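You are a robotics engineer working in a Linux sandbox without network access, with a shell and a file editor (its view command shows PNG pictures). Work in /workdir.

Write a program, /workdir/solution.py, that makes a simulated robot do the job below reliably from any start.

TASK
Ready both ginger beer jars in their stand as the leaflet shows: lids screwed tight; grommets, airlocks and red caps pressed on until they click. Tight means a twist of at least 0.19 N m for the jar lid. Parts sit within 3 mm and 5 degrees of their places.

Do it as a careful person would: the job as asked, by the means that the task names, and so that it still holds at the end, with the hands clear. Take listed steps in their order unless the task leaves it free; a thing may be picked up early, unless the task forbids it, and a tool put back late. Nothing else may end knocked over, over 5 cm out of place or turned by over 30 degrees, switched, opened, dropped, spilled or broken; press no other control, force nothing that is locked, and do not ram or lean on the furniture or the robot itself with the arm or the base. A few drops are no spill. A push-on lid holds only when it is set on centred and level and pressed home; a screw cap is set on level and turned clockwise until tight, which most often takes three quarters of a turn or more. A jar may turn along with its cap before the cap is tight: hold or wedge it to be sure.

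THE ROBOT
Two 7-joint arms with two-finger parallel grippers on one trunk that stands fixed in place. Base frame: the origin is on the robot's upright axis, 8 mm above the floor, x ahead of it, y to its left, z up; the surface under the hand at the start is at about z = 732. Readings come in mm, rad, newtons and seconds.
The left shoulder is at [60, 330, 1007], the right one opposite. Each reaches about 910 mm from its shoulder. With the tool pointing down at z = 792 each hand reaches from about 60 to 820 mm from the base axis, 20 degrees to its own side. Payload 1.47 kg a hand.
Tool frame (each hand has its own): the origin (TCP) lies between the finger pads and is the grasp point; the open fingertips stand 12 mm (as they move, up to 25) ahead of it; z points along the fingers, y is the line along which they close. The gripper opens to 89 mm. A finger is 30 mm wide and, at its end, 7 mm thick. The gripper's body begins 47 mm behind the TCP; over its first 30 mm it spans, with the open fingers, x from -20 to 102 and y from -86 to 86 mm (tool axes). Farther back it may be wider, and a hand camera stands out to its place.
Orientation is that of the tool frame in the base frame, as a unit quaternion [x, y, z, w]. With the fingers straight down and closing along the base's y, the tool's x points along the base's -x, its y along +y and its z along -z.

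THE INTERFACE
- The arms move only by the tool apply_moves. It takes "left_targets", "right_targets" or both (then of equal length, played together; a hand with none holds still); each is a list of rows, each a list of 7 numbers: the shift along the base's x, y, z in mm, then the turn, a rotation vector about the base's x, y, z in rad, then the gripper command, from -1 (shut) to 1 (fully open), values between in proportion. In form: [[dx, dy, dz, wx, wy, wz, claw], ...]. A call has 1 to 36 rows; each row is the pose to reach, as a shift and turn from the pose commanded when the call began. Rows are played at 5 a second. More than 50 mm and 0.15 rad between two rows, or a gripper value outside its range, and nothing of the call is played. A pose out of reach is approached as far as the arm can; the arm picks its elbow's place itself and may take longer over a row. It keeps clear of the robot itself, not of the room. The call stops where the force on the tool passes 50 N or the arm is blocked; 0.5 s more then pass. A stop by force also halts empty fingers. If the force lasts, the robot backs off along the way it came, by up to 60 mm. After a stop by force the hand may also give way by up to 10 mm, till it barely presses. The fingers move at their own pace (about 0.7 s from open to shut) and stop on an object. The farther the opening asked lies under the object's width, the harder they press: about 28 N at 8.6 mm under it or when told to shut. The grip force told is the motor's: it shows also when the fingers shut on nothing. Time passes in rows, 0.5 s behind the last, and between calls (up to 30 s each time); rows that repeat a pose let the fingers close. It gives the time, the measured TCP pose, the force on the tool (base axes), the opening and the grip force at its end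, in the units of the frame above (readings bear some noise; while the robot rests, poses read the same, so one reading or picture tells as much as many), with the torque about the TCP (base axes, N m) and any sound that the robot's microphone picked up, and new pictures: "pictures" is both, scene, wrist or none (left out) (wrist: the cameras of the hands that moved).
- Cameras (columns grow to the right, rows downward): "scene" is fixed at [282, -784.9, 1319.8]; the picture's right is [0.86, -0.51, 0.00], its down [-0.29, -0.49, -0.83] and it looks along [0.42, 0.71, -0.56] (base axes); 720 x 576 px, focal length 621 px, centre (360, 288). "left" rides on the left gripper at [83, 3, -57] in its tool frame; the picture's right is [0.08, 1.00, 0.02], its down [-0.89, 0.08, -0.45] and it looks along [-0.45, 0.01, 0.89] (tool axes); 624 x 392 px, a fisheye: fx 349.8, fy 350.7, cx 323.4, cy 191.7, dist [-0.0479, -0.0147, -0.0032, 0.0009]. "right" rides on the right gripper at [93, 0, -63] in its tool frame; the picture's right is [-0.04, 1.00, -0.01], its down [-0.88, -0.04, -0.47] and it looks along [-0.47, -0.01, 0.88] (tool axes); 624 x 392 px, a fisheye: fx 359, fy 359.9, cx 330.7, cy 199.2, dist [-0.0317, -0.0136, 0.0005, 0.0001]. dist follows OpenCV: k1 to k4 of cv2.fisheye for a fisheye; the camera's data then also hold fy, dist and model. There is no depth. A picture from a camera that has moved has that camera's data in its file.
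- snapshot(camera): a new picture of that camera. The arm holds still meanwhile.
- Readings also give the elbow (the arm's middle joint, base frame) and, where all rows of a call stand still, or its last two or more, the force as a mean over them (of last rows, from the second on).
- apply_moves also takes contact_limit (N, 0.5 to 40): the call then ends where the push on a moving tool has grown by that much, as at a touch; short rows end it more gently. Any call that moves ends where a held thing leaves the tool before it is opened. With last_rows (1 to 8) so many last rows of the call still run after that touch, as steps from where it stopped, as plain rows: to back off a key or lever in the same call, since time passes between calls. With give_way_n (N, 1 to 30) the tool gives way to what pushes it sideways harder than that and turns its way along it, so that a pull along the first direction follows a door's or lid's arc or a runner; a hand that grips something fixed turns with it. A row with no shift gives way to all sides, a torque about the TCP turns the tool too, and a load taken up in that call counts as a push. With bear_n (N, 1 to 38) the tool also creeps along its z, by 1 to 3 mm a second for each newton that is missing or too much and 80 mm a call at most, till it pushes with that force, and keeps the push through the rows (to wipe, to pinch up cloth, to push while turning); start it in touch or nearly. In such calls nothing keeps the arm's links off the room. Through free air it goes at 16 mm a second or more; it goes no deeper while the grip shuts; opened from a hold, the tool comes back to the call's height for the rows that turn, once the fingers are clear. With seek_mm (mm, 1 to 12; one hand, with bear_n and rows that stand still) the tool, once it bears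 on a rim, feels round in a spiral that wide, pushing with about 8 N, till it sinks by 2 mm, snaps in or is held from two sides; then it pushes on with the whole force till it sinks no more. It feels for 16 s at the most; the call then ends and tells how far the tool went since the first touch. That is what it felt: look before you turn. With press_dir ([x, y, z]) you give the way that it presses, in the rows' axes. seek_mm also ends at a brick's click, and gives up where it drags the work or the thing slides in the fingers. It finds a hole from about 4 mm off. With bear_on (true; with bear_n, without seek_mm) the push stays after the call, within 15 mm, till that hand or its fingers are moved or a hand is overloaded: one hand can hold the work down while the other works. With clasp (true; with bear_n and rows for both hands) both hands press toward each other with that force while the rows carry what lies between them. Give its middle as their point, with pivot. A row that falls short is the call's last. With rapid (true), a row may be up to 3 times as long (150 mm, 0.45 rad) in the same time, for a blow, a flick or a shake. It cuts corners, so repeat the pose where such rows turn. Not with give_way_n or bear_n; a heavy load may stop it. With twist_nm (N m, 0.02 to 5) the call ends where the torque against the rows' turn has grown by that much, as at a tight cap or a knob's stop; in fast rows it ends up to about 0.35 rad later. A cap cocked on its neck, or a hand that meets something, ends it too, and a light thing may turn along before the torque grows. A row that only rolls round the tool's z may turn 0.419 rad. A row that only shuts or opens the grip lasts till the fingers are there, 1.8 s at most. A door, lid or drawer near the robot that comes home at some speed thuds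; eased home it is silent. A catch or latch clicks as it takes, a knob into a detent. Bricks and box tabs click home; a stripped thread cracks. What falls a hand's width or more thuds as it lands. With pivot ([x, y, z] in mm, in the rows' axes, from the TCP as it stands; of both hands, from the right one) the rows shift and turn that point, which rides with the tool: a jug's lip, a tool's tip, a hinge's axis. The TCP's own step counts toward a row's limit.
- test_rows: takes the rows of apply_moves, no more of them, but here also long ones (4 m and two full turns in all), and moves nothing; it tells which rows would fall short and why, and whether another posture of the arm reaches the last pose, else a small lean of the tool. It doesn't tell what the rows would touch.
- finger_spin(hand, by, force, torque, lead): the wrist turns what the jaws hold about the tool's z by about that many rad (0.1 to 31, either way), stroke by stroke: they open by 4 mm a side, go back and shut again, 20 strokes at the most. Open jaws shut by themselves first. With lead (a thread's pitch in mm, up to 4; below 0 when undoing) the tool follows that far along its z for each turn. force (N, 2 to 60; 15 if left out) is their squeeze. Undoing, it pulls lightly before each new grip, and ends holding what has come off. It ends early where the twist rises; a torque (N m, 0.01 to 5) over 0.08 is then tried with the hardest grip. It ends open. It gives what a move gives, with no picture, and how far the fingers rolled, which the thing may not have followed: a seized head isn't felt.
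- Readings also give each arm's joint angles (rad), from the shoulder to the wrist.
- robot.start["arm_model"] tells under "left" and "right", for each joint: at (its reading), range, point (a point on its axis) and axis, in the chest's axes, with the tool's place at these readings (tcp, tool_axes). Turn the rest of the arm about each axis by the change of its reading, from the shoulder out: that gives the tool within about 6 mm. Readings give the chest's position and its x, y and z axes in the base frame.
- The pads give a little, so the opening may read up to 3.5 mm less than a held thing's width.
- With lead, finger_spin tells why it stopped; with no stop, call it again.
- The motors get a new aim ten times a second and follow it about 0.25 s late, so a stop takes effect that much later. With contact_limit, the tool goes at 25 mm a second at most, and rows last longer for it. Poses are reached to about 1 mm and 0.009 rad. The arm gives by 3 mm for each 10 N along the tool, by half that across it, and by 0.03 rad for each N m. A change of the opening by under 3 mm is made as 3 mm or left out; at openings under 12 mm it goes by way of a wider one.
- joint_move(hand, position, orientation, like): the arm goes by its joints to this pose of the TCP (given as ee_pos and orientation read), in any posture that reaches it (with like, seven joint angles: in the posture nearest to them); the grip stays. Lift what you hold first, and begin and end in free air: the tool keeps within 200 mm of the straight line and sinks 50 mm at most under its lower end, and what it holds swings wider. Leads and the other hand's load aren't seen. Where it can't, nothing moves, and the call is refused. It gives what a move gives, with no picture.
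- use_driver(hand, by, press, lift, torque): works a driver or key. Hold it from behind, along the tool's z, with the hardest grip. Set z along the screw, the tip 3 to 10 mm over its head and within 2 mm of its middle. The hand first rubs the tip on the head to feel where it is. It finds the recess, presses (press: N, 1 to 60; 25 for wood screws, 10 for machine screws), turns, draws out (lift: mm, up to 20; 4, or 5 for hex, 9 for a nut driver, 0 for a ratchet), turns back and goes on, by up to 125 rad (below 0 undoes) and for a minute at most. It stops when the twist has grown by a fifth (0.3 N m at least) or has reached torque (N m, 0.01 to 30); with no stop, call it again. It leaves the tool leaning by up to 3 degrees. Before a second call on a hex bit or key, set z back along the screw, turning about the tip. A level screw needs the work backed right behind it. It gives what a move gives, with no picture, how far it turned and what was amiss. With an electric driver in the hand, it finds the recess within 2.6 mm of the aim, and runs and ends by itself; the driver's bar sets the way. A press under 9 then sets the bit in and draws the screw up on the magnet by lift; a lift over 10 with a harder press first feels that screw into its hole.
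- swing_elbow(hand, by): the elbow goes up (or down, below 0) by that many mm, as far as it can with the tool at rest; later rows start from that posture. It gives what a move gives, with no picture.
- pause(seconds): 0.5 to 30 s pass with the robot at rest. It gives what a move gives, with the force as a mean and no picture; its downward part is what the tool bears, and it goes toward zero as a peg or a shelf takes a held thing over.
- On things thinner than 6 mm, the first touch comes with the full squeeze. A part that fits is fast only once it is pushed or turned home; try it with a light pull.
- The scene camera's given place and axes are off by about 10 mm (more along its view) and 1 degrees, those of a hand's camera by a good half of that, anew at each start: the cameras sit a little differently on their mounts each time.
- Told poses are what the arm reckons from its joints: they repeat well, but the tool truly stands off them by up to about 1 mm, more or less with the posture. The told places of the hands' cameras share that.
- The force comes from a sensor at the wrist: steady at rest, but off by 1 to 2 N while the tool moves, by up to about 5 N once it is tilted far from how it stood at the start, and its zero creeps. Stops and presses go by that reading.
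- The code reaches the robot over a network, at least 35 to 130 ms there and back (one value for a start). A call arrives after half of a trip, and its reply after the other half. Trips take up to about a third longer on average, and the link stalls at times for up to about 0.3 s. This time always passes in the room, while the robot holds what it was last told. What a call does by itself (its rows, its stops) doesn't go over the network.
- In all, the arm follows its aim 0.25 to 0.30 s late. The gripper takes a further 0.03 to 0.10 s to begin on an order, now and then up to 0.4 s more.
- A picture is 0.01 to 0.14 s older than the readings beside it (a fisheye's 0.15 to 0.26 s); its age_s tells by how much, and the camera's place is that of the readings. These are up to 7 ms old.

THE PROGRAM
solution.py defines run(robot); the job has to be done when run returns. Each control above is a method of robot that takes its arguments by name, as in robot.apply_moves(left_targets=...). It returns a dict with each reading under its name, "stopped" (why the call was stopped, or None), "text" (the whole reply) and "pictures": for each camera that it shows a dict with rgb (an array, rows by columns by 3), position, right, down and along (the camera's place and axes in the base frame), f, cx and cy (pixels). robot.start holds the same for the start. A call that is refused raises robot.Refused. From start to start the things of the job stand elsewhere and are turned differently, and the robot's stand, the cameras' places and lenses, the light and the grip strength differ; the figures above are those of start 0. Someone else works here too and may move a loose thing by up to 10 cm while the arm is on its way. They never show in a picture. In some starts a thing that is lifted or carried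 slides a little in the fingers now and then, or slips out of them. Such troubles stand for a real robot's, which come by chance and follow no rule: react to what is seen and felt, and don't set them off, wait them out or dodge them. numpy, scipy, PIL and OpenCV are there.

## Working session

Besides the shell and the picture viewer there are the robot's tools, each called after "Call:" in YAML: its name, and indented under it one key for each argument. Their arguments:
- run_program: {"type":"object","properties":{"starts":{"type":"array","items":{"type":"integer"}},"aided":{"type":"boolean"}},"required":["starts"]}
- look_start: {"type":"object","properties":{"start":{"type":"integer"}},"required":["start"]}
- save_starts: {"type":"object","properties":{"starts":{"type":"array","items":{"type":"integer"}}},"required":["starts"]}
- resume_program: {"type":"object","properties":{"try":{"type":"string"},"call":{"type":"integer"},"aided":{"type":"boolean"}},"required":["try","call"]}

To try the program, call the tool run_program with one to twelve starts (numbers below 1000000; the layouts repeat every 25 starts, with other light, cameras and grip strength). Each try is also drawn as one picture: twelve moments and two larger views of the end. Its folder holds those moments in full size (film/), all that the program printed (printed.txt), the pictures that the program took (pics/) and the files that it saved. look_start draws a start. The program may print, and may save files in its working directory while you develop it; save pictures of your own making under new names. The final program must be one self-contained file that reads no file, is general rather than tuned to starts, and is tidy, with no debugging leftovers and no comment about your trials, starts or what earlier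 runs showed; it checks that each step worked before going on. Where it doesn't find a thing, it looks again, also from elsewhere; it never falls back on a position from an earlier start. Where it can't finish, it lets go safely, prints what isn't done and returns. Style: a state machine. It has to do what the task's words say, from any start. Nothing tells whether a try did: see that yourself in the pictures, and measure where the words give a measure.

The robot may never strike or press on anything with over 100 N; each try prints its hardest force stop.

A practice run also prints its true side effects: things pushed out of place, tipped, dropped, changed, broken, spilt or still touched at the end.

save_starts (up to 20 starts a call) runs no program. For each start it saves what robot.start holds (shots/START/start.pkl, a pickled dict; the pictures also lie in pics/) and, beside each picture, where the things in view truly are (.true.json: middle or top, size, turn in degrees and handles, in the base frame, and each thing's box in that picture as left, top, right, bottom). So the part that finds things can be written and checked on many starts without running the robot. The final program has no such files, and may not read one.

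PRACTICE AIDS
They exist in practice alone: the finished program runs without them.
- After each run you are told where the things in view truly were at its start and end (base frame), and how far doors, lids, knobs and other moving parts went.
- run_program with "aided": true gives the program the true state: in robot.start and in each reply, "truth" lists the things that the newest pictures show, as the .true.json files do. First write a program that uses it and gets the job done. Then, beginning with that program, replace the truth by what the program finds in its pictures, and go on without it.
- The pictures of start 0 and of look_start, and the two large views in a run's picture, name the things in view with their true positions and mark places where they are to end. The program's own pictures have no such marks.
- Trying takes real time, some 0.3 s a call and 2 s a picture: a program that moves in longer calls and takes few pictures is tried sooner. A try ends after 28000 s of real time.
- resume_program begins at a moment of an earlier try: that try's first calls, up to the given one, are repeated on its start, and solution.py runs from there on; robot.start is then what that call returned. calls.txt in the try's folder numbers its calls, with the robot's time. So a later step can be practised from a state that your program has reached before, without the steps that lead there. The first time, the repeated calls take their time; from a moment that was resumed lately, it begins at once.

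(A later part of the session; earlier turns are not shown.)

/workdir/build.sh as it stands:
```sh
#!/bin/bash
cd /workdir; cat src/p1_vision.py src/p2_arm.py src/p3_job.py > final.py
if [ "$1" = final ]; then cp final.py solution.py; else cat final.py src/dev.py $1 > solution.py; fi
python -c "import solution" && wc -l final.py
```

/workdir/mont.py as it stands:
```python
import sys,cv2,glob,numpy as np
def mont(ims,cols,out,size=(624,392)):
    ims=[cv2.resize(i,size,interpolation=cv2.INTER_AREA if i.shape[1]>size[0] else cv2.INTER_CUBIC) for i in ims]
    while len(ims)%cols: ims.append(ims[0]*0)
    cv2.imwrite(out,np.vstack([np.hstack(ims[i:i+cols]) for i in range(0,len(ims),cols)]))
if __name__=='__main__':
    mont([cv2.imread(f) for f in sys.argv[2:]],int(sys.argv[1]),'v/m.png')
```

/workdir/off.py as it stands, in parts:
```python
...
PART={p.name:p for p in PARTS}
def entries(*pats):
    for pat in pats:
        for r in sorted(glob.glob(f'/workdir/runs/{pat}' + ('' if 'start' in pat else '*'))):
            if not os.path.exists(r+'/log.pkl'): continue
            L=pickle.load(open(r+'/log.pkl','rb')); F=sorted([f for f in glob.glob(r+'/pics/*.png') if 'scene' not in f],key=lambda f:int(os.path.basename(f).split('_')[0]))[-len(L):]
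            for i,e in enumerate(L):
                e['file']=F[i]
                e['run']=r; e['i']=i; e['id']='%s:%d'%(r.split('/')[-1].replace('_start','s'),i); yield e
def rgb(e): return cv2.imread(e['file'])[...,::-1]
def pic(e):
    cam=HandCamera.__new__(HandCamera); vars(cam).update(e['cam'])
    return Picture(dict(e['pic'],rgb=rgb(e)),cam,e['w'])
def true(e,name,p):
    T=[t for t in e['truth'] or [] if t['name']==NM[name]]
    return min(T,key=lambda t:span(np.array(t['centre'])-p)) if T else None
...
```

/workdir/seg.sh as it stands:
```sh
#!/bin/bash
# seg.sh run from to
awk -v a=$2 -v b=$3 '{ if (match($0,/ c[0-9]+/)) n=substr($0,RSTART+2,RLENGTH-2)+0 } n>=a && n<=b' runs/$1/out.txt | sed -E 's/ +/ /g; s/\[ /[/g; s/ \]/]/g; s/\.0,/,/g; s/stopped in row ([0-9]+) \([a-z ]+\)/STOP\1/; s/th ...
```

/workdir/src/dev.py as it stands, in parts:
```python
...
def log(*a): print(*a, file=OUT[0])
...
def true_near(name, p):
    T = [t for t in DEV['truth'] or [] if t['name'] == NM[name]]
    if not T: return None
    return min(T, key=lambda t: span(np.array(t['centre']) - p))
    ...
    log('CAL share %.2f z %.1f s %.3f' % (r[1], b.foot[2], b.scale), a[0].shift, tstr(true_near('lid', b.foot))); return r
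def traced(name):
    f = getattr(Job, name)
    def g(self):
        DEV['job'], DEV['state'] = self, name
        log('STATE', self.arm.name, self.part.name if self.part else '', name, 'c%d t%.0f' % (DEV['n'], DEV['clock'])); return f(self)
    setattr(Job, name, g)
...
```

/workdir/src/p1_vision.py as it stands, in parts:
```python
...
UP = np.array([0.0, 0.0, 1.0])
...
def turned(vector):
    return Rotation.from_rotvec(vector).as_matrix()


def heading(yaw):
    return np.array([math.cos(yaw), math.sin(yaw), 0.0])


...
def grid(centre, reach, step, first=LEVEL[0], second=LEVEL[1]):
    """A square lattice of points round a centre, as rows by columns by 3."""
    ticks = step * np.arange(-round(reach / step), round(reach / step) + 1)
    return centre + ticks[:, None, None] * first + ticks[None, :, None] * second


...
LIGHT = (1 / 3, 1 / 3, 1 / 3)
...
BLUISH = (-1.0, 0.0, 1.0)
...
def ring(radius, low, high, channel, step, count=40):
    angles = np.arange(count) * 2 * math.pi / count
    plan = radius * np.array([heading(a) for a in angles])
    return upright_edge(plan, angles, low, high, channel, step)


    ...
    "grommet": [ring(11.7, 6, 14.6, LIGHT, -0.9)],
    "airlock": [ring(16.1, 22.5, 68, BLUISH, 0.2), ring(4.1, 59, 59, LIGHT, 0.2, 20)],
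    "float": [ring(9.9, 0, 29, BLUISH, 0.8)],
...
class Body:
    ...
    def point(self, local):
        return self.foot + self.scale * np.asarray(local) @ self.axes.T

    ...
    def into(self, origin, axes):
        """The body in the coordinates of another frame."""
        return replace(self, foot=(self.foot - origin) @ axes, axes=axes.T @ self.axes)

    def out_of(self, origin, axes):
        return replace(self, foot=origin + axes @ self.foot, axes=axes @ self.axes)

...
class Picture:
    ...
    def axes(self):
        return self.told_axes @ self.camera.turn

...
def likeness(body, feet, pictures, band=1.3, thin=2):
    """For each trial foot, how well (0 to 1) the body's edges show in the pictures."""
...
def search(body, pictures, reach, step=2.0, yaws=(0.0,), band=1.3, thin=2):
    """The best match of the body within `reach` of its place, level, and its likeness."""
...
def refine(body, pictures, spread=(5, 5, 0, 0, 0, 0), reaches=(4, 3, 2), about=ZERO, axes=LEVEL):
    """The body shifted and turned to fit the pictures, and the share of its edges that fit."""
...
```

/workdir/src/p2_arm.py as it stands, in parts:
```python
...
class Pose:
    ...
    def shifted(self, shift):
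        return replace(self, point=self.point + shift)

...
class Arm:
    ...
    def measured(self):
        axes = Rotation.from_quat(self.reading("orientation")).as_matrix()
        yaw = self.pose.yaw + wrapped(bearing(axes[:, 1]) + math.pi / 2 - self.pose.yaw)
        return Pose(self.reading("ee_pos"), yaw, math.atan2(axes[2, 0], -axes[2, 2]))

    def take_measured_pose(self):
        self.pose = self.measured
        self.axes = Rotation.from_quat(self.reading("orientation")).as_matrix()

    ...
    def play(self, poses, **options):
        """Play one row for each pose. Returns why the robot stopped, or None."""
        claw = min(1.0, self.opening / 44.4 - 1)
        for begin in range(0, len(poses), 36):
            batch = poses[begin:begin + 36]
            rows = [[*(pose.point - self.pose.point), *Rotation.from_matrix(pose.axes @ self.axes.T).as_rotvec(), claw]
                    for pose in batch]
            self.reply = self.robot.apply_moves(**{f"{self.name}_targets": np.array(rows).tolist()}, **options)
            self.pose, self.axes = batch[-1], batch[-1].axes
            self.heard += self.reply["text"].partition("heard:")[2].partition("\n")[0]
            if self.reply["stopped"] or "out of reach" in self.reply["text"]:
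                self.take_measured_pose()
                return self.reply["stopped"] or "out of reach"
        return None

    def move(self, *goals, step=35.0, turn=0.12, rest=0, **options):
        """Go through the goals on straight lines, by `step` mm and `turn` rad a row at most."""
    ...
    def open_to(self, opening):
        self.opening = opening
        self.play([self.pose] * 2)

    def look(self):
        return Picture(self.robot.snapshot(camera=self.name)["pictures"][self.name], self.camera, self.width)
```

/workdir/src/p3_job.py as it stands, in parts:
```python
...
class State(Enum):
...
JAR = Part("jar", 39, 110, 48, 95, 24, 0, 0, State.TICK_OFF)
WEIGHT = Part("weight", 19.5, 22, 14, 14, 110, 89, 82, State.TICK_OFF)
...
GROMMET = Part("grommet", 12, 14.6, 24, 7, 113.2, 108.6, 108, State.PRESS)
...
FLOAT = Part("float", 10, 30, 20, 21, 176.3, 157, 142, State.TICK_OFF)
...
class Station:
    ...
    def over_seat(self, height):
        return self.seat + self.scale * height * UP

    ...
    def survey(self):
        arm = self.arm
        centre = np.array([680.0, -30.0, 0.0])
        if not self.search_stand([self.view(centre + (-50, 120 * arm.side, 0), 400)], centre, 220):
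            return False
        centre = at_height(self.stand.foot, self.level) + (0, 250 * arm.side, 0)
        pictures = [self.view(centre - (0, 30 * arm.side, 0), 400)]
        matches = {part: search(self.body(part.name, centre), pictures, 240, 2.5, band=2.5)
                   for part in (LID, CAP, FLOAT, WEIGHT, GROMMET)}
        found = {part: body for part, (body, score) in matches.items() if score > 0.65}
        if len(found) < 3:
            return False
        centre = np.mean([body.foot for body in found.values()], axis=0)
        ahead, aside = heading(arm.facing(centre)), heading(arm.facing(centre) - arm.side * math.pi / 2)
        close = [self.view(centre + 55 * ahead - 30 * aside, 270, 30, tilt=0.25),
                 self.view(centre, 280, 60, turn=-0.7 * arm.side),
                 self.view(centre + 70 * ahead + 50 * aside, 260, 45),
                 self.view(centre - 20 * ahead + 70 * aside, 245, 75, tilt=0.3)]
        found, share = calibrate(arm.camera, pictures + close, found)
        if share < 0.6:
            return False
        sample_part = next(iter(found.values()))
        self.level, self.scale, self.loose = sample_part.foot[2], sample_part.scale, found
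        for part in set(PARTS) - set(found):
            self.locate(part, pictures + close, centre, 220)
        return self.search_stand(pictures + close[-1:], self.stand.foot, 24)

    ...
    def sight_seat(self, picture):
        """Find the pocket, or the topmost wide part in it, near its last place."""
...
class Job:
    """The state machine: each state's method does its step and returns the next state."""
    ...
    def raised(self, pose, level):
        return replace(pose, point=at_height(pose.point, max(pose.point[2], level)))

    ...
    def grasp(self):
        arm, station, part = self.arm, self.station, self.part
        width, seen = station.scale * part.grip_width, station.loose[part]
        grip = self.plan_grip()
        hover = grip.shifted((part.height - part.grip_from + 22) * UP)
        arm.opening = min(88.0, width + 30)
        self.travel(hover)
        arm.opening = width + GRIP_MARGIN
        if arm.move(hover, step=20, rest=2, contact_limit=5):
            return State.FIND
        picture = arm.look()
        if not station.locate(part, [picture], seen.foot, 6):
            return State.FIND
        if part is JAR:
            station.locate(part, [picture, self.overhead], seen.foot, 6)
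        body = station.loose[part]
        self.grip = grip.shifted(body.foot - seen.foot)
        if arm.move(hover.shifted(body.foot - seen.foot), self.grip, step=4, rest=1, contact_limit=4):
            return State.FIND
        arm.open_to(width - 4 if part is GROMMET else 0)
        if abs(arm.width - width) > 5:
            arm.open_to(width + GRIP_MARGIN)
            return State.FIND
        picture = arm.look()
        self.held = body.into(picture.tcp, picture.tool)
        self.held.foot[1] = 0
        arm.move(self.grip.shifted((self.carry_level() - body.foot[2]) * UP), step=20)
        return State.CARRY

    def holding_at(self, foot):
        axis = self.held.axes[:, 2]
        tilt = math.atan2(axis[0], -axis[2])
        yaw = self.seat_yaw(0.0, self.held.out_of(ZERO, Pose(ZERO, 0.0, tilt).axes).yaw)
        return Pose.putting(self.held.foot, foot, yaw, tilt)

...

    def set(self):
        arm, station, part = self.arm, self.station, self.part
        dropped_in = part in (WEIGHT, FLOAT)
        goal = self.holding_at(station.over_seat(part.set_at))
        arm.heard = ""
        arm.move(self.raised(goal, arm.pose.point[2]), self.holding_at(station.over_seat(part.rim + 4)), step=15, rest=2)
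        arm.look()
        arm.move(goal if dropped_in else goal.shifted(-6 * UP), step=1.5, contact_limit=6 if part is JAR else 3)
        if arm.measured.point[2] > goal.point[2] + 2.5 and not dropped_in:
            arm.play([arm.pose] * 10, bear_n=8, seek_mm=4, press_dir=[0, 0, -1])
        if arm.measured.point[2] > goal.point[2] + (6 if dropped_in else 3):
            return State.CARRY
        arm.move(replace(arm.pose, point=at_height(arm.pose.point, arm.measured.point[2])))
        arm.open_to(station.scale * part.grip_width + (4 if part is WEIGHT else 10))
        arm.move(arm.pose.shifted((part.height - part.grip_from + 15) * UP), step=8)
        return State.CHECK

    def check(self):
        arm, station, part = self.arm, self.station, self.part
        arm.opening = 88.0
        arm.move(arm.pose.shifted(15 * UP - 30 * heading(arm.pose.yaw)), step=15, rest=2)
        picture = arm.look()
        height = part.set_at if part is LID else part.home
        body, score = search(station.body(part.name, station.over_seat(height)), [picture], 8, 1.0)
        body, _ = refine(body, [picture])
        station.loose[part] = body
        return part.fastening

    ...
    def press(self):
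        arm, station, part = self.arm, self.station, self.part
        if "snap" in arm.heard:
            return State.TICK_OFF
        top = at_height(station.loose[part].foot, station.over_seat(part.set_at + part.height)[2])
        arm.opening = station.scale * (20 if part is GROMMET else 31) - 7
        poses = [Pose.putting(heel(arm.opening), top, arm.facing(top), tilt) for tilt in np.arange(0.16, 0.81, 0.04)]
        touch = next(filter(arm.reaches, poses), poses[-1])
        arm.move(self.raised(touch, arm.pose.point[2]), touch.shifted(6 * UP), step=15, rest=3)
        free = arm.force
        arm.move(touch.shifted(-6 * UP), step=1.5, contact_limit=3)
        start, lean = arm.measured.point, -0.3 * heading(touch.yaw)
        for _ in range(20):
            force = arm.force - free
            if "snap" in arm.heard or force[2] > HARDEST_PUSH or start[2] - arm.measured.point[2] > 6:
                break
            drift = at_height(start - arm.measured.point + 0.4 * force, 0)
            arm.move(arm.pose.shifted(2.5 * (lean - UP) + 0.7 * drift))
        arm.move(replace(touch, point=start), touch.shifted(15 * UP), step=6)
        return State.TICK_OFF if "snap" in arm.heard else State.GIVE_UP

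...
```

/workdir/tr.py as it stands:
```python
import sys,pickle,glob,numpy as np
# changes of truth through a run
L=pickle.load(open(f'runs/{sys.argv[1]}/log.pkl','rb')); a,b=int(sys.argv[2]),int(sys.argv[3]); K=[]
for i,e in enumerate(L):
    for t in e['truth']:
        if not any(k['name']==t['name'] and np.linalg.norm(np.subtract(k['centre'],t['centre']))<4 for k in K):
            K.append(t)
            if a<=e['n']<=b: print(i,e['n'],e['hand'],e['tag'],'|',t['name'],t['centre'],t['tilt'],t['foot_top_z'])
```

View /workdir/v/m.png

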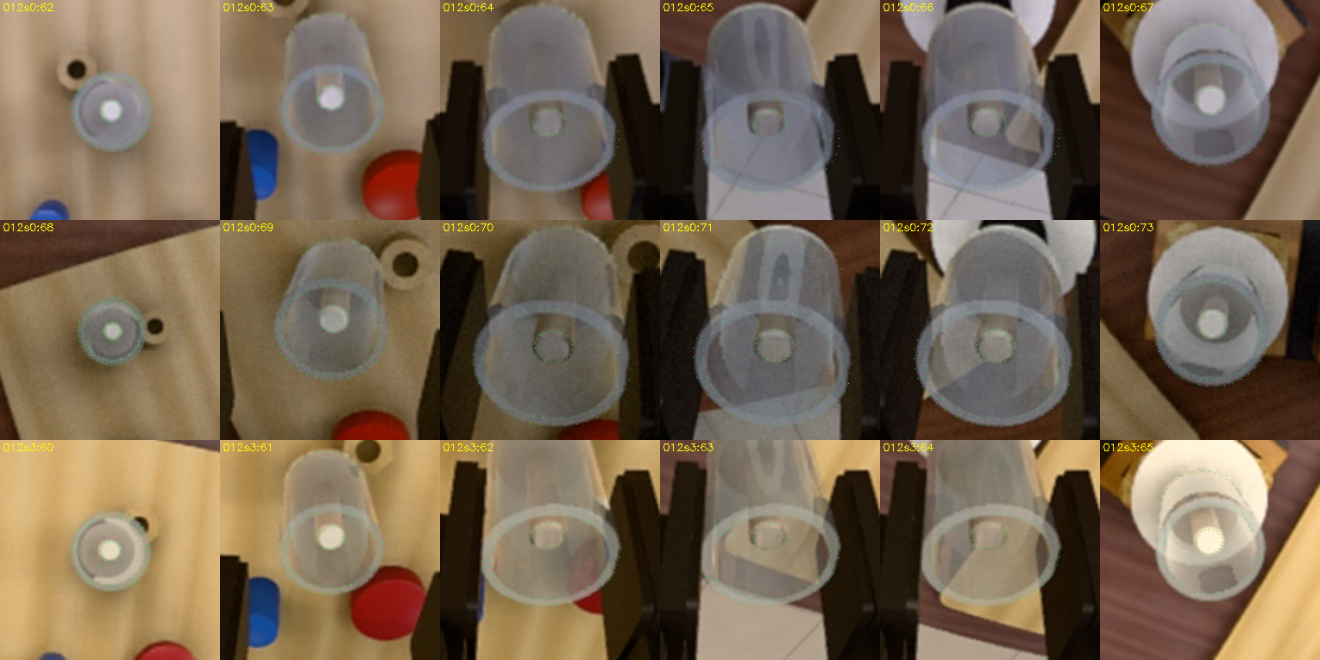

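```bash
cd /workdir && python - <<'E'
import re
def sub(s,a,b):
    assert a in s,a
    return s.replace(a,b)
s=open('src/p1_vision.py').read()
s=sub(s,'''"airlock": [ring(16.1, 22.5, 68, BLUISH, 0.2), ring(4.1, 59, 59, LIGHT, 0.2, 20)],''','''"airlock": [ring(16.1, 68, 68, BLUISH, 0.12), ring(13.3, 68, 68, BLUISH, -0.08, 20),
                ring(16.1, 22.5, 68, BLUISH, 0.2), ring(4.1, 59, 59, LIGHT, 0.2, 30)],''')
open('src/p1_vision.py','w').write(s)
s=open('src/p2_arm.py').read()
s=sub(s,'''                return self.reply["stopped"] or "out of reach"
''','''                return self.reply["stopped"] or "out of reach"
            if np.linalg.norm(self.measured.point - self.pose.point) > 2 + 1.5 * np.linalg.norm(self.force):
                self.take_measured_pose()
''')
open('src/p2_arm.py','w').write(s)
s=open('src/p3_job.py').read()
s=sub(s,"sample_part.foot[2], sample_part.scale, found","sample_part.foot[2], 1.005 * sample_part.scale, found")
s=sub(s,'''        if arm.move(hover.shifted(body.foot - seen.foot), self.grip, step=4, rest=1, contact_limit=4):
            return State.FIND
''','''        if arm.move(hover.shifted(body.foot - seen.foot), self.grip, step=4, rest=1, contact_limit=4):
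            if arm.pose.point[2] > self.grip.point[2] + 2.5:
                return State.FIND
            arm.move(self.raised(self.grip, arm.pose.point[2] + 1))
''')
s=sub(s,"arm.open_to(width - 4 if part is GROMMET else 0)\n        if abs(arm.width - width) > 5:","arm.open_to(width - 6 if part is GROMMET else 0)\n        if abs(arm.width - width) > 7:")
s=sub(s,'''        self.held.foot[1] = 0
''','''        self.held.foot[1] = 0
        self.sighted = self.sight_held(picture, self.held)
''')
s=sub(s,'''    def holding_at(self''','''    def sight_held(self, picture, guess):
        """The held part's pose in the tool frame, as the picture shows it."""
        body, part = guess.out_of(picture.tcp, picture.tool), self.part
        plane = turned(self.arm.pose.yaw * UP)
        feet = grid(body.foot, 10, 1.0, plane[:, 0], UP)
        scores = likeness(body, feet, [picture]) - 0.015 * np.linalg.norm(feet - body.foot, axis=-1)
        body = replace(body, foot=feet[np.unravel_index(scores.argmax(), scores.shape)])
        spread = (3, 1, 3, 0, 0.15, 0.05 if part is JAR else 0)
        body, share = refine(body, [picture], spread, (6, 4, 3, 2), part.height * UP, plane)
        return body.into(picture.tcp, picture.tool)

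    def follow_slide(self, picture):
        now = self.sight_held(picture, self.sighted)
        shift, turn = now.foot - self.sighted.foot, now.axes @ self.sighted.axes.T
        if np.linalg.norm(shift) > 2 or Rotation.from_matrix(turn).magnitude() > 0.05:
            self.held = replace(self.held, foot=self.held.foot + shift * (1, 0, 1), axes=turn @ self.held.axes)
            self.sighted = now

    def holding_at(self''')
s=sub(s,'''        picture = arm.look()
        if not station.sight_seat(picture):
''','''        picture = arm.look()
        if arm.width < 5:
            return State.FIND
        self.follow_slide(picture)
        if not station.sight_seat(picture):
''')
a=s.index("    def set(self):"); b=s.index("    def check(self):")
s=s[:a]+'''    def set(self):
        arm, station, part = self.arm, self.station, self.part
        dropped_in = part in (WEIGHT, FLOAT)
        goal = self.holding_at(station.over_seat(part.set_at))
        deepest = goal if dropped_in else goal.shifted(-7 * UP)
        near, far = (4, 6) if dropped_in else (share * (part.rim - part.set_at) for share in (0.3, 0.7))
        arm.heard = ""
        arm.move(self.raised(goal, arm.pose.point[2]), self.holding_at(station.over_seat(part.rim + 6)), step=15, rest=2)
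        arm.move(deepest, step=1.5, contact_limit=6)
        for radius in (0.8, 1.6, 2.4, 3.2):
            if arm.measured.point[2] < goal.point[2] + near:
                break
            middle = self.raised(deepest, arm.measured.point[2] - (5 if part is JAR else 3))
            arm.move(middle)
            arm.move(*(middle.shifted(radius * heading(a)) for a in np.linspace(0, 2 * math.pi, 13)), contact_limit=4)
            arm.move(deepest, step=1.5, contact_limit=4)
        if arm.measured.point[2] > goal.point[2] + far:
            return State.CARRY
        arm.move(arm.measured)
        arm.open_to(station.scale * part.grip_width + (4 if part is WEIGHT else 10))
        arm.move(arm.pose.shifted((part.height - part.grip_from + 15) * UP), step=8)
        return State.CHECK

'''+s[b:]
s=sub(s,"touch.shifted(6 * UP), step=15","touch.shifted(8 * UP), step=15")
open('src/p3_job.py','w').write(s)
s=open('src/dev.py').read()
s=sub(s,"def traced(name):","""_fs = Job.follow_slide
def fs(self, p):
    h = self.held; r = _fs(self, p); t = true_near(self.part.name, p.tcp)
    err = lambda b: b.out_of(p.tcp, p.tool).point(self.part.height / 2 * UP) - t['centre'] if t else ''
    log('HELD', self.arm.name, self.part.name, 'err', err(h), *(('SLIDE', self.held.foot - h.foot, 'lean %.1f' % math.degrees(self.held.out_of(p.tcp, p.tool).lean), 'new err', err(self.held)) if h is not self.held else ()), 'tt', t and t['tilt']); return r
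Job.follow_slide = fs
def traced(name):""")
open('src/dev.py','w').write(s)
E
cat > rep.py <<'E'
import sys,glob,re,pickle,numpy as np
# compact report of anything off the plain path
for r in sorted(glob.glob(f'runs/{sys.argv[1]}*')):
    L=open(r+'/out.txt').read().split('\n'); print('==',r[5:]); seq={}; key=None; ev={}; j6=9; el=9999; st=''
    for l in L:
        if l.startswith('STATE'):
            w=l.split(); st=w[-3]
            if len(w)==6 and st not in('choose','finish'): key=(w[1][0],w[2]); seq.setdefault(key,[]).append((st,w[-2]))
        elif l.startswith('CAL'): print('  ',re.sub(r'\[[^]]*,[^]]*,[^]]*\] y\S+ t\S+','',l))
        elif l.startswith(('Trace','  File','NOTE')) or 'Error' in l: print(l)
        elif l.startswith('HELD'):
            m=re.search(r'err \[([^]]*)\]',l)
            if 'SLIDE' in l or m and np.linalg.norm(np.array(m[1].split(),float))>2.3: ev.setdefault(key,[]).append(' '.join(l.split()[3:]))
        elif l.startswith('   c'):
            m=re.search(r'j \[([^]]*)\] el \[([^]]*)\](.*)',l); j6=min(j6,float(m[1].split()[3])); el=min(el,float(m[2].split()[1])); n=m[3].strip()
            n=re.sub(r'stopped in row \d+ \(\w+ hand\): the force on the tool changed[^|]*','touch' if st in('grasp','find','carry') else '',n).replace('heard: snap','').strip(' |')
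            if n: ev.setdefault(key,[]).append(l.split()[0]+' '+st+' '+n[:110])
    for k,v in seq.items():
        names=[s for s,_ in v]; n=[int(v[i+1][1][1:])-int(v[i][1][1:]) for i in range(len(v)-1) if v[i][0]=='set']
        if len(set(names))<len(names) or names[-1]!='tick_off' or k in ev or max(n+[0])>9: print('  ',*k,v[0][1],' '.join(names) if len(set(names))<len(names) or names[-1]!='tick_off' else '','set',n,*ev.get(k,[]))
    print('   j6min',j6,'elbow',el,ev.get(None,''),[l for l in L if l.startswith('STATE')][-1][-11:])
E
./build.sh
```

```text
1001 final.py
```

Call:
run_program:
  starts: [1,2,4,7,9,10]
  aided: true

```text
start 1: the program ran to its end; ended at 877 s after 533 calls; force stops 0; side effects: none; picture: runs/013_start1/film.png
truly, at the start (base frame, mm): jar stand middle [624.0, -137.0, 765.0], turned -97.0 degrees; starter jar middle [776.0, 55.0, 810.0], turned 45.0 degrees; glass weight middle [686.0, 40.0, 767.0], turned -176.0 degrees; airlock float middle [718.0, 136.0, 771.0], turned 85.0 degrees; starter jar middle [682.0, -343.0, 810.0], turned -8.0 degrees; glass weight middle [585.0, -319.0, 767.0], turned 126.0 degrees; airlock float middle [598.0, -375.0, 771.0], turned 71.0 degrees; jar lid middle [607.0, 107.0, 764.0], turned -67.0 degrees; grommet middle [657.0, 145.0, 763.0], turned 32.0 degrees; airlock middle [827.0, 110.0, 790.0], turned 73.0 degrees; dust cap middle [762.0, 208.0, 762.0], turned -162.0 degrees; jar lid middle [518.0, -345.0, 764.0], turned 82.0 degrees; grommet middle [522.0, -418.0, 763.0], turned 98.0 degrees; airlock middle [679.0, -416.0, 790.0], turned -145.0 degrees; dust cap middle [591.0, -464.0, 762.0], turned 62.0 degrees; parts board middle [602.0, -397.0, 757.0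], turned -96.0 degrees
truly, at the end (base frame, mm): jar stand middle [624.0, -137.0, 765.0], turned -97.0 degrees; starter jar middle [630.0, -86.0, 814.0], turned -8.0 degrees; glass weight middle [632.0, -86.0, 852.0], turned 175.0 degrees; airlock float middle [631.0, -86.0, 915.0], turned 66.0 degrees; starter jar middle [618.0, -188.0, 814.0], turned -9.0 degrees; airlock float middle [618.0, -188.0, 915.0], turned 92.0 degrees; jar lid middle [630.0, -86.0, 864.0], turned 160.0 degrees; grommet middle [630.0, -86.0, 873.0], turned 34.0 degrees; airlock middle [630.0, -86.0, 901.0], turned 50.0 degrees; dust cap middle [630.0, -86.0, 931.0], turned 172.0 degrees; jar lid middle [618.0, -188.0, 864.0], turned -79.0 degrees; grommet middle [618.0, -188.0, 873.0], turned 123.0 degrees; airlock middle [618.0, -188.0, 901.0], turned -122.0 degrees; dust cap middle [618.0, -188.0, 931.0], turned 91.0 degrees; parts board middle [602.0, -397.0, 757.0], turned -96.0 degrees
left jar: ready
right jar: ready

start 2: the program ran to its end; ended at 824 s after 548 calls; force stops 0; side effects: none; picture: runs/013_start2/film.png
truly, at the start (base frame, mm): jar stand middle [687.0, -1.0, 764.0], turned -91.0 degrees; starter jar middle [797.0, 184.0, 808.0], turned -77.0 degrees; glass weight middle [697.0, 171.0, 766.0], turned 55.0 degrees; airlock float middle [714.0, 221.0, 770.0], turned -15.0 degrees; starter jar middle [757.0, -193.0, 808.0], turned 85.0 degrees; glass weight middle [651.0, -191.0, 766.0], turned 81.0 degrees; airlock float middle [694.0, -232.0, 770.0], turned 63.0 degrees; jar lid middle [640.0, 166.0, 763.0], turned -121.0 degrees; grommet middle [608.0, 213.0, 763.0], turned 143.0 degrees; airlock middle [773.0, 286.0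, 788.0], turned -161.0 degrees; dust cap middle [685.0, 301.0, 762.0], turned -123.0 degrees; jar lid middle [558.0, -193.0, 763.0], turned -158.0 degrees; grommet middle [612.0, -257.0, 763.0], turned -89.0 degrees; airlock middle [784.0, -266.0, 788.0], turned 124.0 degrees; dust cap middle [706.0, -312.0, 762.0], turned 112.0 degrees; parts board middle [676.0, -255.0, 757.0], turned -83.0 degrees
truly, at the end (base frame, mm): jar stand middle [687.0, -1.0, 764.0], turned -91.0 degrees; starter jar middle [688.0, 48.0, 812.0], turned -93.0 degrees; glass weight middle [687.0, 49.0, 848.0], turned 42.0 degrees; airlock float middle [688.0, 49.0, 909.0], turned -32.0 degrees; starter jar middle [686.0, -51.0, 812.0], turned 87.0 degrees; glass weight middle [685.0, -51.0, 848.0], turned 79.0 degrees; airlock float middle [686.0, -51.0, 909.0], turned 78.0 degrees; jar lid middle [688.0, 48.0, 860.0], turned -9.0 degrees; grommet middle [688.0, 48.0, 869.0], turned 133.0 degrees; airlock middle [688.0, 48.0, 896.0], turned 178.0 degrees; dust cap middle [688.0, 48.0, 925.0], turned -144.0 degrees; jar lid middle [686.0, -51.0, 860.0], turned -29.0 degrees; grommet middle [686.0, -51.0, 869.0], turned -73.0 degrees; airlock middle [686.0, -51.0, 896.0], turned 143.0 degrees; dust cap middle [686.0, -51.0, 925.0], turned 134.0 degrees; parts board middle [676.0, -255.0, 757.0], turned -83.0 degrees
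left jar: ready
right jar: ready

start 4: the program ran to its end; ended at 394 s after 249 calls; force stops 0; side effects: none; picture: runs/013_start4/film.png
truly, at the start (base frame, mm): jar stand middle [751.0, 109.0, 751.0], turned -79.0 degrees; starter jar middle [759.0, 311.0, 795.0], turned -119.0 degrees; glass weight middle [664.0, 318.0, 753.0], turned -26.0 degrees; airlock float middle [660.0, 377.0, 757.0], turned 99.0 degrees; starter jar middle [789.0, -69.0, 795.0], turned 87.0 degrees; glass weight middle [701.0, -100.0, 753.0], turned -88.0 degrees; airlock float middle [720.0, -145.0, 757.0], turned -22.0 degrees; jar lid middle [593.0, 308.0, 751.0], turned 102.0 degrees; grommet middle [587.0, 402.0, 750.0], turned -141.0 degrees; airlock middle [741.0, 406.0, 775.0], turned 140.0 degrees; dust cap middle [694.0, 408.0, 749.0], turned 5.0 degrees; jar lid middle [615.0, -121.0, 751.0], turned -11.0 degrees; grommet middle [638.0, -174.0, 750.0], turned -75.0 degrees; airlock middle [806.0, -131.0, 775.0], turned -91.0 degrees; dust cap middle [758.0, -187.0, 749.0], turned 75.0 degrees; parts board middle [727.0, -149.0, 744.0], turned -70.0 degrees
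truly, at the end (base frame, mm): jar stand middle [751.0, 109.0, 751.0], turned -79.0 degrees; starter jar middle [742.0, 158.0, 799.0], turned -171.0 degrees; glass weight middle [742.0, 159.0, 836.0], turned -41.0 degrees; airlock float middle [741.0, 158.0, 896.0], turned 83.0 degrees; starter jar middle [789.0, -69.0, 795.0], turned 87.0 degrees; glass weight middle [701.0, -100.0, 753.0], turned -88.0 degrees; airlock float middle [720.0, -145.0, 757.0], turned -22.0 degrees; jar lid middle [742.0, 158.0, 847.0], turned 4.0 degrees; grommet middle [742.0, 158.0, 857.0], turned -165.0 degrees; airlock middle [742.0, 158.0, 883.0], turned 120.0 degrees; dust cap middle [742.0, 158.0, 912.0], turned -16.0 degrees; jar lid middle [615.0, -121.0, 751.0], turned -11.0 degrees; grommet middle [638.0, -174.0, 750.0], turned -75.0 degrees; airlock middle [806.0, -131.0, 775.0], turned -91.0 degrees; dust cap middle [758.0, -187.0, 749.0], turned 75.0 degrees; parts board middle [669.0, 363.0, 744.0], turned -90.0 degrees
left jar: ready
right jar: not done: jar, weight, lid, grommet, airlock, float, cap

start 7: the program ran to its end; ended at 815 s after 515 calls; force stops 0; side effects: none; picture: runs/013_start7/film.png
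truly, at the start (base frame, mm): jar stand middle [757.0, -62.0, 763.0], turned -123.0 degrees; starter jar middle [750.0, 143.0, 806.0], turned -80.0 degrees; glass weight middle [686.0, 150.0, 764.0], turned -40.0 degrees; airlock float middle [702.0, 192.0, 768.0], turned 148.0 degrees; starter jar middle [773.0, -260.0, 806.0], turned 142.0 degrees; glass weight middle [678.0, -236.0, 764.0], turned -61.0 degrees; airlock float middle [650.0, -290.0, 768.0], turned 35.0 degrees; jar lid middle [598.0, 136.0, 762.0], turned -94.0 degrees; grommet middle [624.0, 205.0, 761.0], turned -99.0 degrees; airlock middle [765.0, 246.0, 786.0], turned -68.0 degrees; dust cap middle [693.0, 290.0, 760.0], turned 147.0 degrees; jar lid middle [590.0, -198.0, 762.0], turned 159.0 degrees; grommet middle [573.0, -278.0, 761.0], turned 28.0 degrees; airlock middle [741.0, -324.0, 786.0], turned 128.0 degrees; dust cap middle [670.0, -354.0, 760.0], turned 124.0 degrees; parts board middle [694.0, 210.0, 755.0], turned -93.0 degrees
truly, at the end (base frame, mm): jar stand middle [757.0, -61.0, 763.0], turned -123.0 degrees; starter jar middle [784.0, -20.0, 810.0], turned -125.0 degrees; airlock float middle [783.0, -20.0, 905.0], turned 137.0 degrees; starter jar middle [730.0, -103.0, 810.0], turned 145.0 degrees; glass weight middle [730.0, -102.0, 845.0], turned -54.0 degrees; airlock float middle [730.0, -102.0, 905.0], turned 52.0 degrees; jar lid middle [784.0, -20.0, 857.0], turned 97.0 degrees; grommet middle [784.0, -20.0, 866.0], turned -116.0 degrees; airlock middle [784.0, -20.0, 892.0], turned -86.0 degrees; dust cap middle [784.0, -20.0, 921.0], turned 123.0 degrees; jar lid middle [730.0, -103.0, 857.0], turned 1.0 degrees; grommet middle [730.0, -103.0, 866.0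], turned 35.0 degrees; airlock middle [730.0, -103.0, 892.0], turned 147.0 degrees; dust cap middle [730.0, -103.0, 921.0], turned 145.0 degrees; parts board middle [673.0, -290.0, 755.0], turned -98.0 degrees; parts board middle [694.0, 210.0, 755.0], turned -93.0 degrees
left jar: ready
right jar: ready

start 9: the program ran to its end; ended at 352 s after 225 calls; force stops 0; side effects: gb grommet0 is still touched; picture: runs/013_start9/film.png
truly, at the start (base frame, mm): jar stand middle [744.0, 130.0, 755.0], turned -85.0 degrees; starter jar middle [717.0, 309.0, 801.0], turned 52.0 degrees; glass weight middle [621.0, 299.0, 757.0], turned 174.0 degrees; airlock float middle [644.0, 341.0, 761.0], turned 141.0 degrees; starter jar middle [789.0, -53.0, 801.0], turned 34.0 degrees; glass weight middle [721.0, -87.0, 757.0], turned 127.0 degrees; airlock float middle [728.0, -139.0, 761.0], turned 140.0 degrees; jar lid middle [517.0, 286.0, 755.0], turned -152.0 degrees; grommet middle [556.0, 363.0, 754.0], turned -20.0 degrees; airlock middle [728.0, 375.0, 780.0], turned 96.0 degrees; dust cap middle [646.0, 431.0, 753.0], turned 162.0 degrees; jar lid middle [617.0, -78.0, 755.0], turned 143.0 degrees; grommet middle [644.0, -184.0, 754.0], turned -3.0 degrees; airlock middle [830.0, -120.0, 780.0], turned 25.0 degrees; dust cap middle [789.0, -199.0, 753.0], turned 132.0 degrees; parts board middle [740.0, -135.0, 748.0], turned -77.0 degrees
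truly, at the end (base frame, mm): jar stand middle [744.0, 130.0, 755.0], turned -85.0 degrees; starter jar middle [740.0, 181.0, 804.0], turned 5.0 degrees; glass weight middle [740.0, 181.0, 842.0], turned 163.0 degrees; airlock float middle [644.0, 341.0, 761.0], turned 141.0 degrees; starter jar middle [789.0, -53.0, 801.0], turned 34.0 degrees; glass weight middle [721.0, -87.0, 757.0], turned 127.0 degrees; airlock float middle [728.0, -139.0, 761.0], turned 140.0 degrees; jar lid middle [740.0, 181.0, 854.0], turned -7.0 degrees; grommet middle [395.0, 330.0, 994.0], turned -22.0 degrees; airlock middle [728.0, 375.0, 780.0], turned 97.0 degrees; dust cap middle [646.0, 430.0, 753.0], turned 162.0 degrees; jar lid middle [617.0, -78.0, 755.0], turned 143.0 degrees; grommet middle [644.0, -184.0, 754.0], turned -3.0 degrees; airlock middle [830.0, -120.0, 780.0], turned 25.0 degrees; dust cap middle [789.0, -199.0, 753.0], turned 132.0 degrees; parts board middle [629.0, 362.0, 748.0], turned -88.0 degrees
left jar: not done: grommet, airlock, float, cap
right jar: not done: jar, weight, lid, grommet, airlock, float, cap

start 10: the program ran to its end; ended at 841 s after 538 calls; force stops 0; side effects: none; picture: runs/013_start10/film.png
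truly, at the start (base frame, mm): jar stand middle [676.0, 91.0, 756.0], turned -75.0 degrees; starter jar middle [723.0, 287.0, 799.0], turned -179.0 degrees; glass weight middle [647.0, 247.0, 758.0], turned 119.0 degrees; airlock float middle [616.0, 332.0, 761.0], turned -80.0 degrees; starter jar middle [738.0, -88.0, 799.0], turned -63.0 degrees; glass weight middle [670.0, -107.0, 758.0], turned 96.0 degrees; airlock float middle [678.0, -147.0, 761.0], turned 104.0 degrees; jar lid middle [562.0, 250.0, 755.0], turned -87.0 degrees; grommet middle [541.0, 297.0, 754.0], turned -92.0 degrees; airlock middle [696.0, 384.0, 779.0], turned 6.0 degrees; dust cap middle [617.0, 423.0, 753.0], turned -54.0 degrees; jar lid middle [580.0, -113.0, 755.0], turned 44.0 degrees; grommet middle [592.0, -173.0, 754.0], turned -10.0 degrees; airlock middle [764.0, -183.0, 779.0], turned 31.0 degrees; dust cap middle [704.0, -209.0, 753.0], turned -65.0 degrees; parts board middle [620.0, 320.0, 749.0], turned -79.0 degrees
truly, at the end (base frame, mm): jar stand middle [676.0, 91.0, 756.0], turned -75.0 degrees; starter jar middle [663.0, 139.0, 803.0], turned -166.0 degrees; glass weight middle [662.0, 140.0, 839.0], turned 107.0 degrees; airlock float middle [663.0, 139.0, 900.0], turned -96.0 degrees; starter jar middle [689.0, 43.0, 803.0], turned -76.0 degrees; glass weight middle [687.0, 43.0, 839.0], turned 112.0 degrees; airlock float middle [688.0, 44.0, 900.0], turned 117.0 degrees; jar lid middle [663.0, 139.0, 851.0], turned 89.0 degrees; grommet middle [663.0, 139.0, 860.0], turned -107.0 degrees; airlock middle [663.0, 139.0, 886.0], turned -14.0 degrees; dust cap middle [663.0, 139.0, 916.0], turned -77.0 degrees; jar lid middle [689.0, 43.0, 851.0], turned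 -123.0 degrees; grommet middle [689.0, 43.0, 860.0], turned 8.0 degrees; airlock middle [689.0, 43.0, 886.0], turned 49.0 degrees; dust cap middle [689.0, 43.0, 916.0], turned -45.0 degrees; parts board middle [620.0, 320.0, 749.0], turned -79.0 degrees
left jar: ready
right jar: ready
```

```bash
cd /workdir; python rep.py 013
```

```text
== 013_start1
   CAL share 0.82 z 755.5 s 0.987 [ 2.9 -1.3 -8. ]  [756.0, 772.0]
   CAL share 0.83 z 756.0 s 0.986 [ -1.   -5.3 -14.3]  [756.0, 772.0]
   l jar c47  set [11]
   r lid c108 find grasp carry find grasp carry set check screw tick_off set [5] c117 grasp heard: thud | stopped in row 7 (right hand): the held thing left the tool; the commanded pose is now the measu
   l grommet c303  set [11] err [-0. 0.4 -0.6] SLIDE [-2. 0. 1.1] lean 4.1 new err [-1. 1.1 -2.1] tt 0
   r airlock c369  set [5] c398 press stopped in row 5 (right hand): the held thing left the tool; the commanded pose is now the measured one
   l airlock c399  set [8] c435 press stopped in row 8 (left hand): the held thing left the tool; the commanded pose is now the measured one
   j6min 0.3 elbow 1116.0  h c532 t873
== 013_start10
   CAL share 0.82 z 748.1 s 0.945 [3.3 4.4 7. ]  [747.0, 763.0]
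   CAL share 0.80 z 747.5 s 0.950 [ 1.3 -2.6  3.1]  [747.0, 763.0]
   r jar c28  set [5] err [0.7 1.9 1.5] tt 1
   l weight c65  set [5] err [ 0.3 -0. 1. ] SLIDE [-1.2 0. 1.3] lean 3.6 new err [-0.1 0.1 -0.5] tt 1
   r lid c102 find grasp find grasp carry set check screw tick_off set [5] err [0.3 0.9 0.3] SLIDE [0.8 0. 1.3] lean 3.2 new err [ 0.9 1.2 -0.9] tt 0
   l grommet c311  set [5] err [-0.4 0.2 0.5] SLIDE [-1. 0. 0.3] lean 4.4 new err [-0.8 0.3 0.1] tt 0
   r grommet c339  set [11] err [-0.5 0.1 0. ] SLIDE [-1.4 0. 0.5] lean 3.7 new err [-1.2 -0.2 -0.8] tt 0
   l airlock c413  set [5] c444 press stopped in row 6 (left hand): the held thing left the tool; the commanded pose is now the measured one
   j6min 0.2 elbow 1125.0  h c537 t838
== 013_start2
   CAL share 0.84 z 755.6 s 0.953 [ 1.6 -6.7 -4.9]  [756.0, 771.0]
   CAL share 0.79 z 755.1 s 0.952 [-4.3 -4.2  5.7]  [756.0, 771.0]
   r weight c84 find grasp find grasp carry set check tick_off set [5]
   l grommet c326  set [5] err [-0.1 -0. -0.1] SLIDE [-5.2 0. 3. ] lean 7.7 new err [-3.3 1.5 -4.1] tt 0
   r cap c485  set [5] c515 press stopped in row 6 (right hand): the held thing left the tool; the commanded pose is now the measured one
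   j6min 0.3 elbow 1143.0  h c547 t820
== 013_start4
   CAL share 0.88 z 743.3 s 0.951 [ 0.1  0.5 -3.5]  [743.0, 758.0]
   CAL share 0.89 z 743.2 s 0.949 [  0.2  -4.  -10.1]  [743.0, 758.0]
   j6min 0.2 elbow 1155.0  h c248 t391
== 013_start7
   CAL share 0.90 z 754.4 s 0.941 [ 0.3  4.6 -7.3]  [754.0, 769.0]
   CAL share 0.88 z 754.5 s 0.937 [ 4.5 -4.3 -4.9]  [754.0, 769.0]
   r grommet c329  set [5] err [0.2 0.4 0.1] SLIDE [-4. 0. 2.3] lean 6.9 new err [-2.3 -0.5 -3. ] tt 0
   l cap c484  set [5] err [-0. -0.5 0.4] SLIDE [-1.3 0. 1.1] lean 3.2 new err [-0.8 -0.1 -1.3] tt 0
   j6min 0.0 elbow 1099.0  h c514 t810
== 013_start9
   CAL share 0.88 z 746.7 s 0.974 [ -0.5   4.7 -14.8]  [747.0, 762.0]
   CAL share 0.89 z 746.8 s 0.979 [-6.  -0.7 -5.5]  [747.0, 762.0]
   l grommet c167 find grasp carry set carry set carry set give_up set [14, 14, 14] err [-2.3 0.8 -0.7] tt 3 err [-2.1 1.4 -0.9] SLIDE [ 2.7 0. -3.5] lean 2.6 new err [0.1 0.9 3.1] tt 1 err [0.2 0.4 2.7] tt 1
   j6min 0.3 elbow 1155.0  h c224 t349
```

```bash
cd /workdir && ./seg.sh 013_start9 170 197 | grep -v "search"; ./seg.sh 013_start1 115 122 | grep -v search; grep "stand" runs/013_start4/out.txt | head -8 | tail -4; python tr.py 013_start10 100 112;  python tr.py 013_start2 85 92
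```

```text
 c170 l 6 [553.1 364. 905.3] F [-0.2 -0.2 0.2] w 53.2 0.3 
 c171 l 7 [552.6 363.8 810.2] F [-0.2 -0.1 0.3] w 35.2 0.0 
 pic 28 c172 [556, 363, 754.0] y-20 t0 [747, 761.0]
 refine grommet 1.00 [556. 363.4 746.7] yaw 0.0 lean 0.0 err [-0. 0.4] 
 c173 l 10 [553.3 363.3 780.5] F [-0.2 -0.1 0.3] w 35.2 0.0 
 c174 l 2 [553.5 363.9 782.1] F [-1.3 1.1 3.3] w 18.8 4.5 
 pic 29 c175 [558, 364, 754.0] y-16 t2 [746, 762.0]
 refine grommet 0.82 [556.3 364.5 743.3] yaw -0.0 lean 0.5 err [-1.7 0.5] 
 c176 l 7 [552.7 364.2 909.5] F [-0.3 0. 0.] w 18.8 3.8 
STATE left grommet carry c176 t268
 c177 l 12 [688.2 194. 911.8] F [-0.2 -0.1 0.] w 18.8 3.3 
 pic 30 c178 [693, 193, 884.0] y-33 t3 [876, 892.0]
 refine grommet 1.00 [691.2 193.6 873.6] yaw -16.3 lean 3.3 err [-1.8 0.6] 
HELD left grommet err [-2.3 0.8 -0.7] tt 3
 refine lid 1.00 [739.7 181.7 845.4] yaw 0.0 lean 0.0 err [0.7 0.7] 
STATE left grommet set c178 t272
 c179 l 7 [738.1 182.6 901.9] F [-0.1 -0.1 0.2] w 22.1 16.4 
 c180 l 12 [738.2 182.6 897.] F [-0.6 -0.1 0.9] w 22.1 16.6 STOP8: touch
 c181 l 1 [737.8 182.4 897.] F [-0.1 0. 3.9] w 22.1 16.0 
 c182 l 13 [737.2 182.8 897.] F [-1.8 0.2 4.] w 22.1 16.1 
 c183 l 6 [737.5 182.7 897.] F [-1.2 -0.1 0.7] w 22.1 16.1 STOP4: touch
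 c184 l 1 [737.6 182.7 897.] F [0.1 0.1 3.5] w 22.1 16.7 
 c185 l 13 [738.7 182.5 897.2] F [-1.9 0.1 4.7] w 22.1 16.7 
 c186 l 6 [738.7 182.3 897.1] F [-1.2 -0.3 0.9] w 22.1 17.4 STOP4: touch
 c187 l 1 [738. 182.1 897.] F [-1. -0.1 3.5] w 22.1 17.0 
 c188 l 13 [737.9 182. 897.] F [-0.3 -0.2 0.5] w 22.1 16.8 STOP12: touch
 c189 l 8 [738.5 182.1 897.] F [-0.2 0.1 0.4] w 22.1 16.6 STOP4: touch
 c190 l 1 [738.2 182.2 897.1] F [1.8 0.4 3.3] w 22.1 16.1 
 c191 l 13 [738.6 182.1 896.9] F [0.1 0. 0.7] w 22.1 16.7 STOP3: touch
 c192 l 8 [738.6 182.1 896.9] F [-0.6 -0.1 0.8] w 22.1 16.4 STOP4: touch
STATE left grommet carry c192 t295
 c193 l 6 [688.3 193.6 911.3] F [-0.2 -0.1 0.1] w 22.1 16.3 
 pic 31 c194 [693, 192, 884.0] y-33 t1 [876, 891.0]
 refine grommet 0.95 [693.2 192.9 876.5] yaw -16.5 lean 3.2 err [0.2 0.9] 
HELD left grommet err [-2.1 1.4 -0.9] SLIDE [2.7 0. -3.5] lean 2.6 new err [0.1 0.9 3.1] tt 1
 refine lid 1.00 [739.6 181.6 845.4] yaw 0.0 lean 0.0 err [0.6 0.6] 
STATE left grommet set c194 t296
 c195 l 7 [734. 182.9 898.6] F [-0.3 0.1 0.1] w 22.1 16.5 
 c196 l 12 [734.4 182.7 895.3] F [-1.5 0. 0.9] w 22.1 16.9 STOP8: touch
 c197 l 1 [733.4 182.8 892.1] F [-1.3 -0.3 4.5] w 22.1 16.6 
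 c115 r 2 [515.7 -345.7 782.6] F [0.6 -0.2 0.9] w 56.0 28.1 
 pic 34 c116 [518, -346, 764.0] y81 t0 [756, 772.0]
 refine lid 0.94 [518.5 -346.1 755.7] yaw 0.0 lean 0.2 err [0.5 -0.1] 
 c117 r 7 [515.8 -345.8 910.2] F [0.5 -0.2 0.7] w 24.9 3.3 heard: thud | STOP7: the held thing left the tool
STATE right lid carry c117 t212
 c118 r 10 [566.1 -200.9 909.7] F [0.4 -0.3 0.5] w 0.0 22.5 
 pic 35 c119 [513, -347, 764.0] y25 t0 [756, 772.0]
STATE right lid find c119 t215
 c120 r 9 [462.8 -348.7 913.5] F [1.1 -0.3 1.4] w 88.8 0.1 
 pic 36 c121 [513, -347, 764.0] y25 t0 [756, 772.0]
 refine lid 1.00 [514.1 -346.8 756.] yaw -0.0 lean 0.0 err [1.1 0.2] 
STATE right lid grasp c121 t217
 c122 r 6 [511.5 -346.7 913.3] F [0.7 -0.2 1.] w 88.8 0.0 
     search stand 0.97 [751.3 109.5 746.8] yaw 99.7 lean 0.0 err [0.3 0.5] -1.3
     refine stand 0.98 [751.  109.1 746.8] yaw 100.4 lean 0.0 err [-0.   0.1] -0.6
     search stand 0.69 [780.  150.  753.5] yaw 9.2 lean 0.0 err [29. 41.] -1.8
     search stand 0.58 [777.  150.  753.5] yaw 12.6 lean 0.0 err [26. 41.] 1.6
31 102 right weight check | glass weight [687.0, 43.0, 839.0] 0 [829.0, 850.0]
34 112 right lid find | jar lid [665.0, -78.0, 755.0] 0 [747.0, 763.0]
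28 89 right weight grasp | glass weight [746.0, -168.0, 766.0] 0 [756.0, 777.0]
```

```bash
cd /workdir && cat > a4.py <<'E'
from off import *
R={}
for e in entries(*sys.argv[1:]):
    if not e['part'] or not e['truth']: continue
    part=PART[e['part']]
    if e['state']=='grasp': g=e
    elif e['state']=='carry' and g and e['w']>5:
        v=[]
        for q in (g,e):
            P=pic(q); t=true(q,part.name,P.tcp); A=np.column_stack([np.cross(P.tool[:,1],-UP),-P.tool[:,1],UP]); v.append((t['centre']-P.tcp)@A)
        d=v[1]-v[0]; R.setdefault(e['id'].split(':')[0],[]).append('%s%.1f'%(part.name[0],np.linalg.norm(d))+(' <%s t%d>'%(d,t['tilt']) if np.linalg.norm(d)>1.4 or t['tilt']>1 else '')); g=None
for k,v in R.items(): print(k,*v)
E
python a4.py 012 013; cat > vi.py <<'E'
from off import *
ids=sys.argv[2:]; ims=[]
for i in ids:
    r,n=i.split(':'); e=list(entries(r.replace('s','_start')))[int(n)]; im=rgb(e)[...,::-1].copy()
    if sys.argv[1]=='c': im=im[172:,220:440].copy()
    cv2.putText(im,i+' '+e['tag'],(3,14),0,.45,(0,255,255),1); ims.append(im)
mont(ims,min(len(ims),4 if sys.argv[1]=='c' else 2),'v/m.png',(300,300) if sys.argv[1]=='c' else (624,392))
E
python vi.py c 013s9:28 013s9:29 013s9:30 013s9:31
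```

```text
012s0 j0.8 j1.2 w0.6 w0.4 l0.5 l0.9 g1.1 g1.1 a1.0 a1.1 f0.5 f0.8 c0.4 c0.3
012s3 j1.0 j1.0 w1.0 w0.4 l1.0 l1.3 g1.0 g1.3 a0.6 a0.8 f0.8 f1.1 c1.0 c0.3
013s1 j1.0 j0.6 w0.4 w0.6 l0.7 l0.4 g0.3 g0.7 <[0.1 0.4 0.5] t2> a0.8 a0.6 f0.4 f0.5 c0.2 c0.7
013s10 j0.5 j1.0 w1.0 w0.8 l0.4 l1.1 g0.9 g0.9 a0.3 a0.6 f1.0 f0.6 c0.9 c0.6
013s2 j0.7 j1.2 w0.7 w0.4 l1.0 l0.5 g0.4 g1.3 a0.9 a0.9 f0.7 f0.7 c0.8 c0.9
013s4 j0.4 w0.1 l1.3 g0.9 a0.6 f0.7 c0.6
013s7 j0.4 j1.1 w1.0 w0.4 l0.6 l0.6 g0.4 g0.3 a0.7 a1.0 f0.8 f0.7 c1.1 c0.7
013s9 j0.7 w0.9 l0.6 g0.8 <[0.2 0.5 0.6] t3>
```

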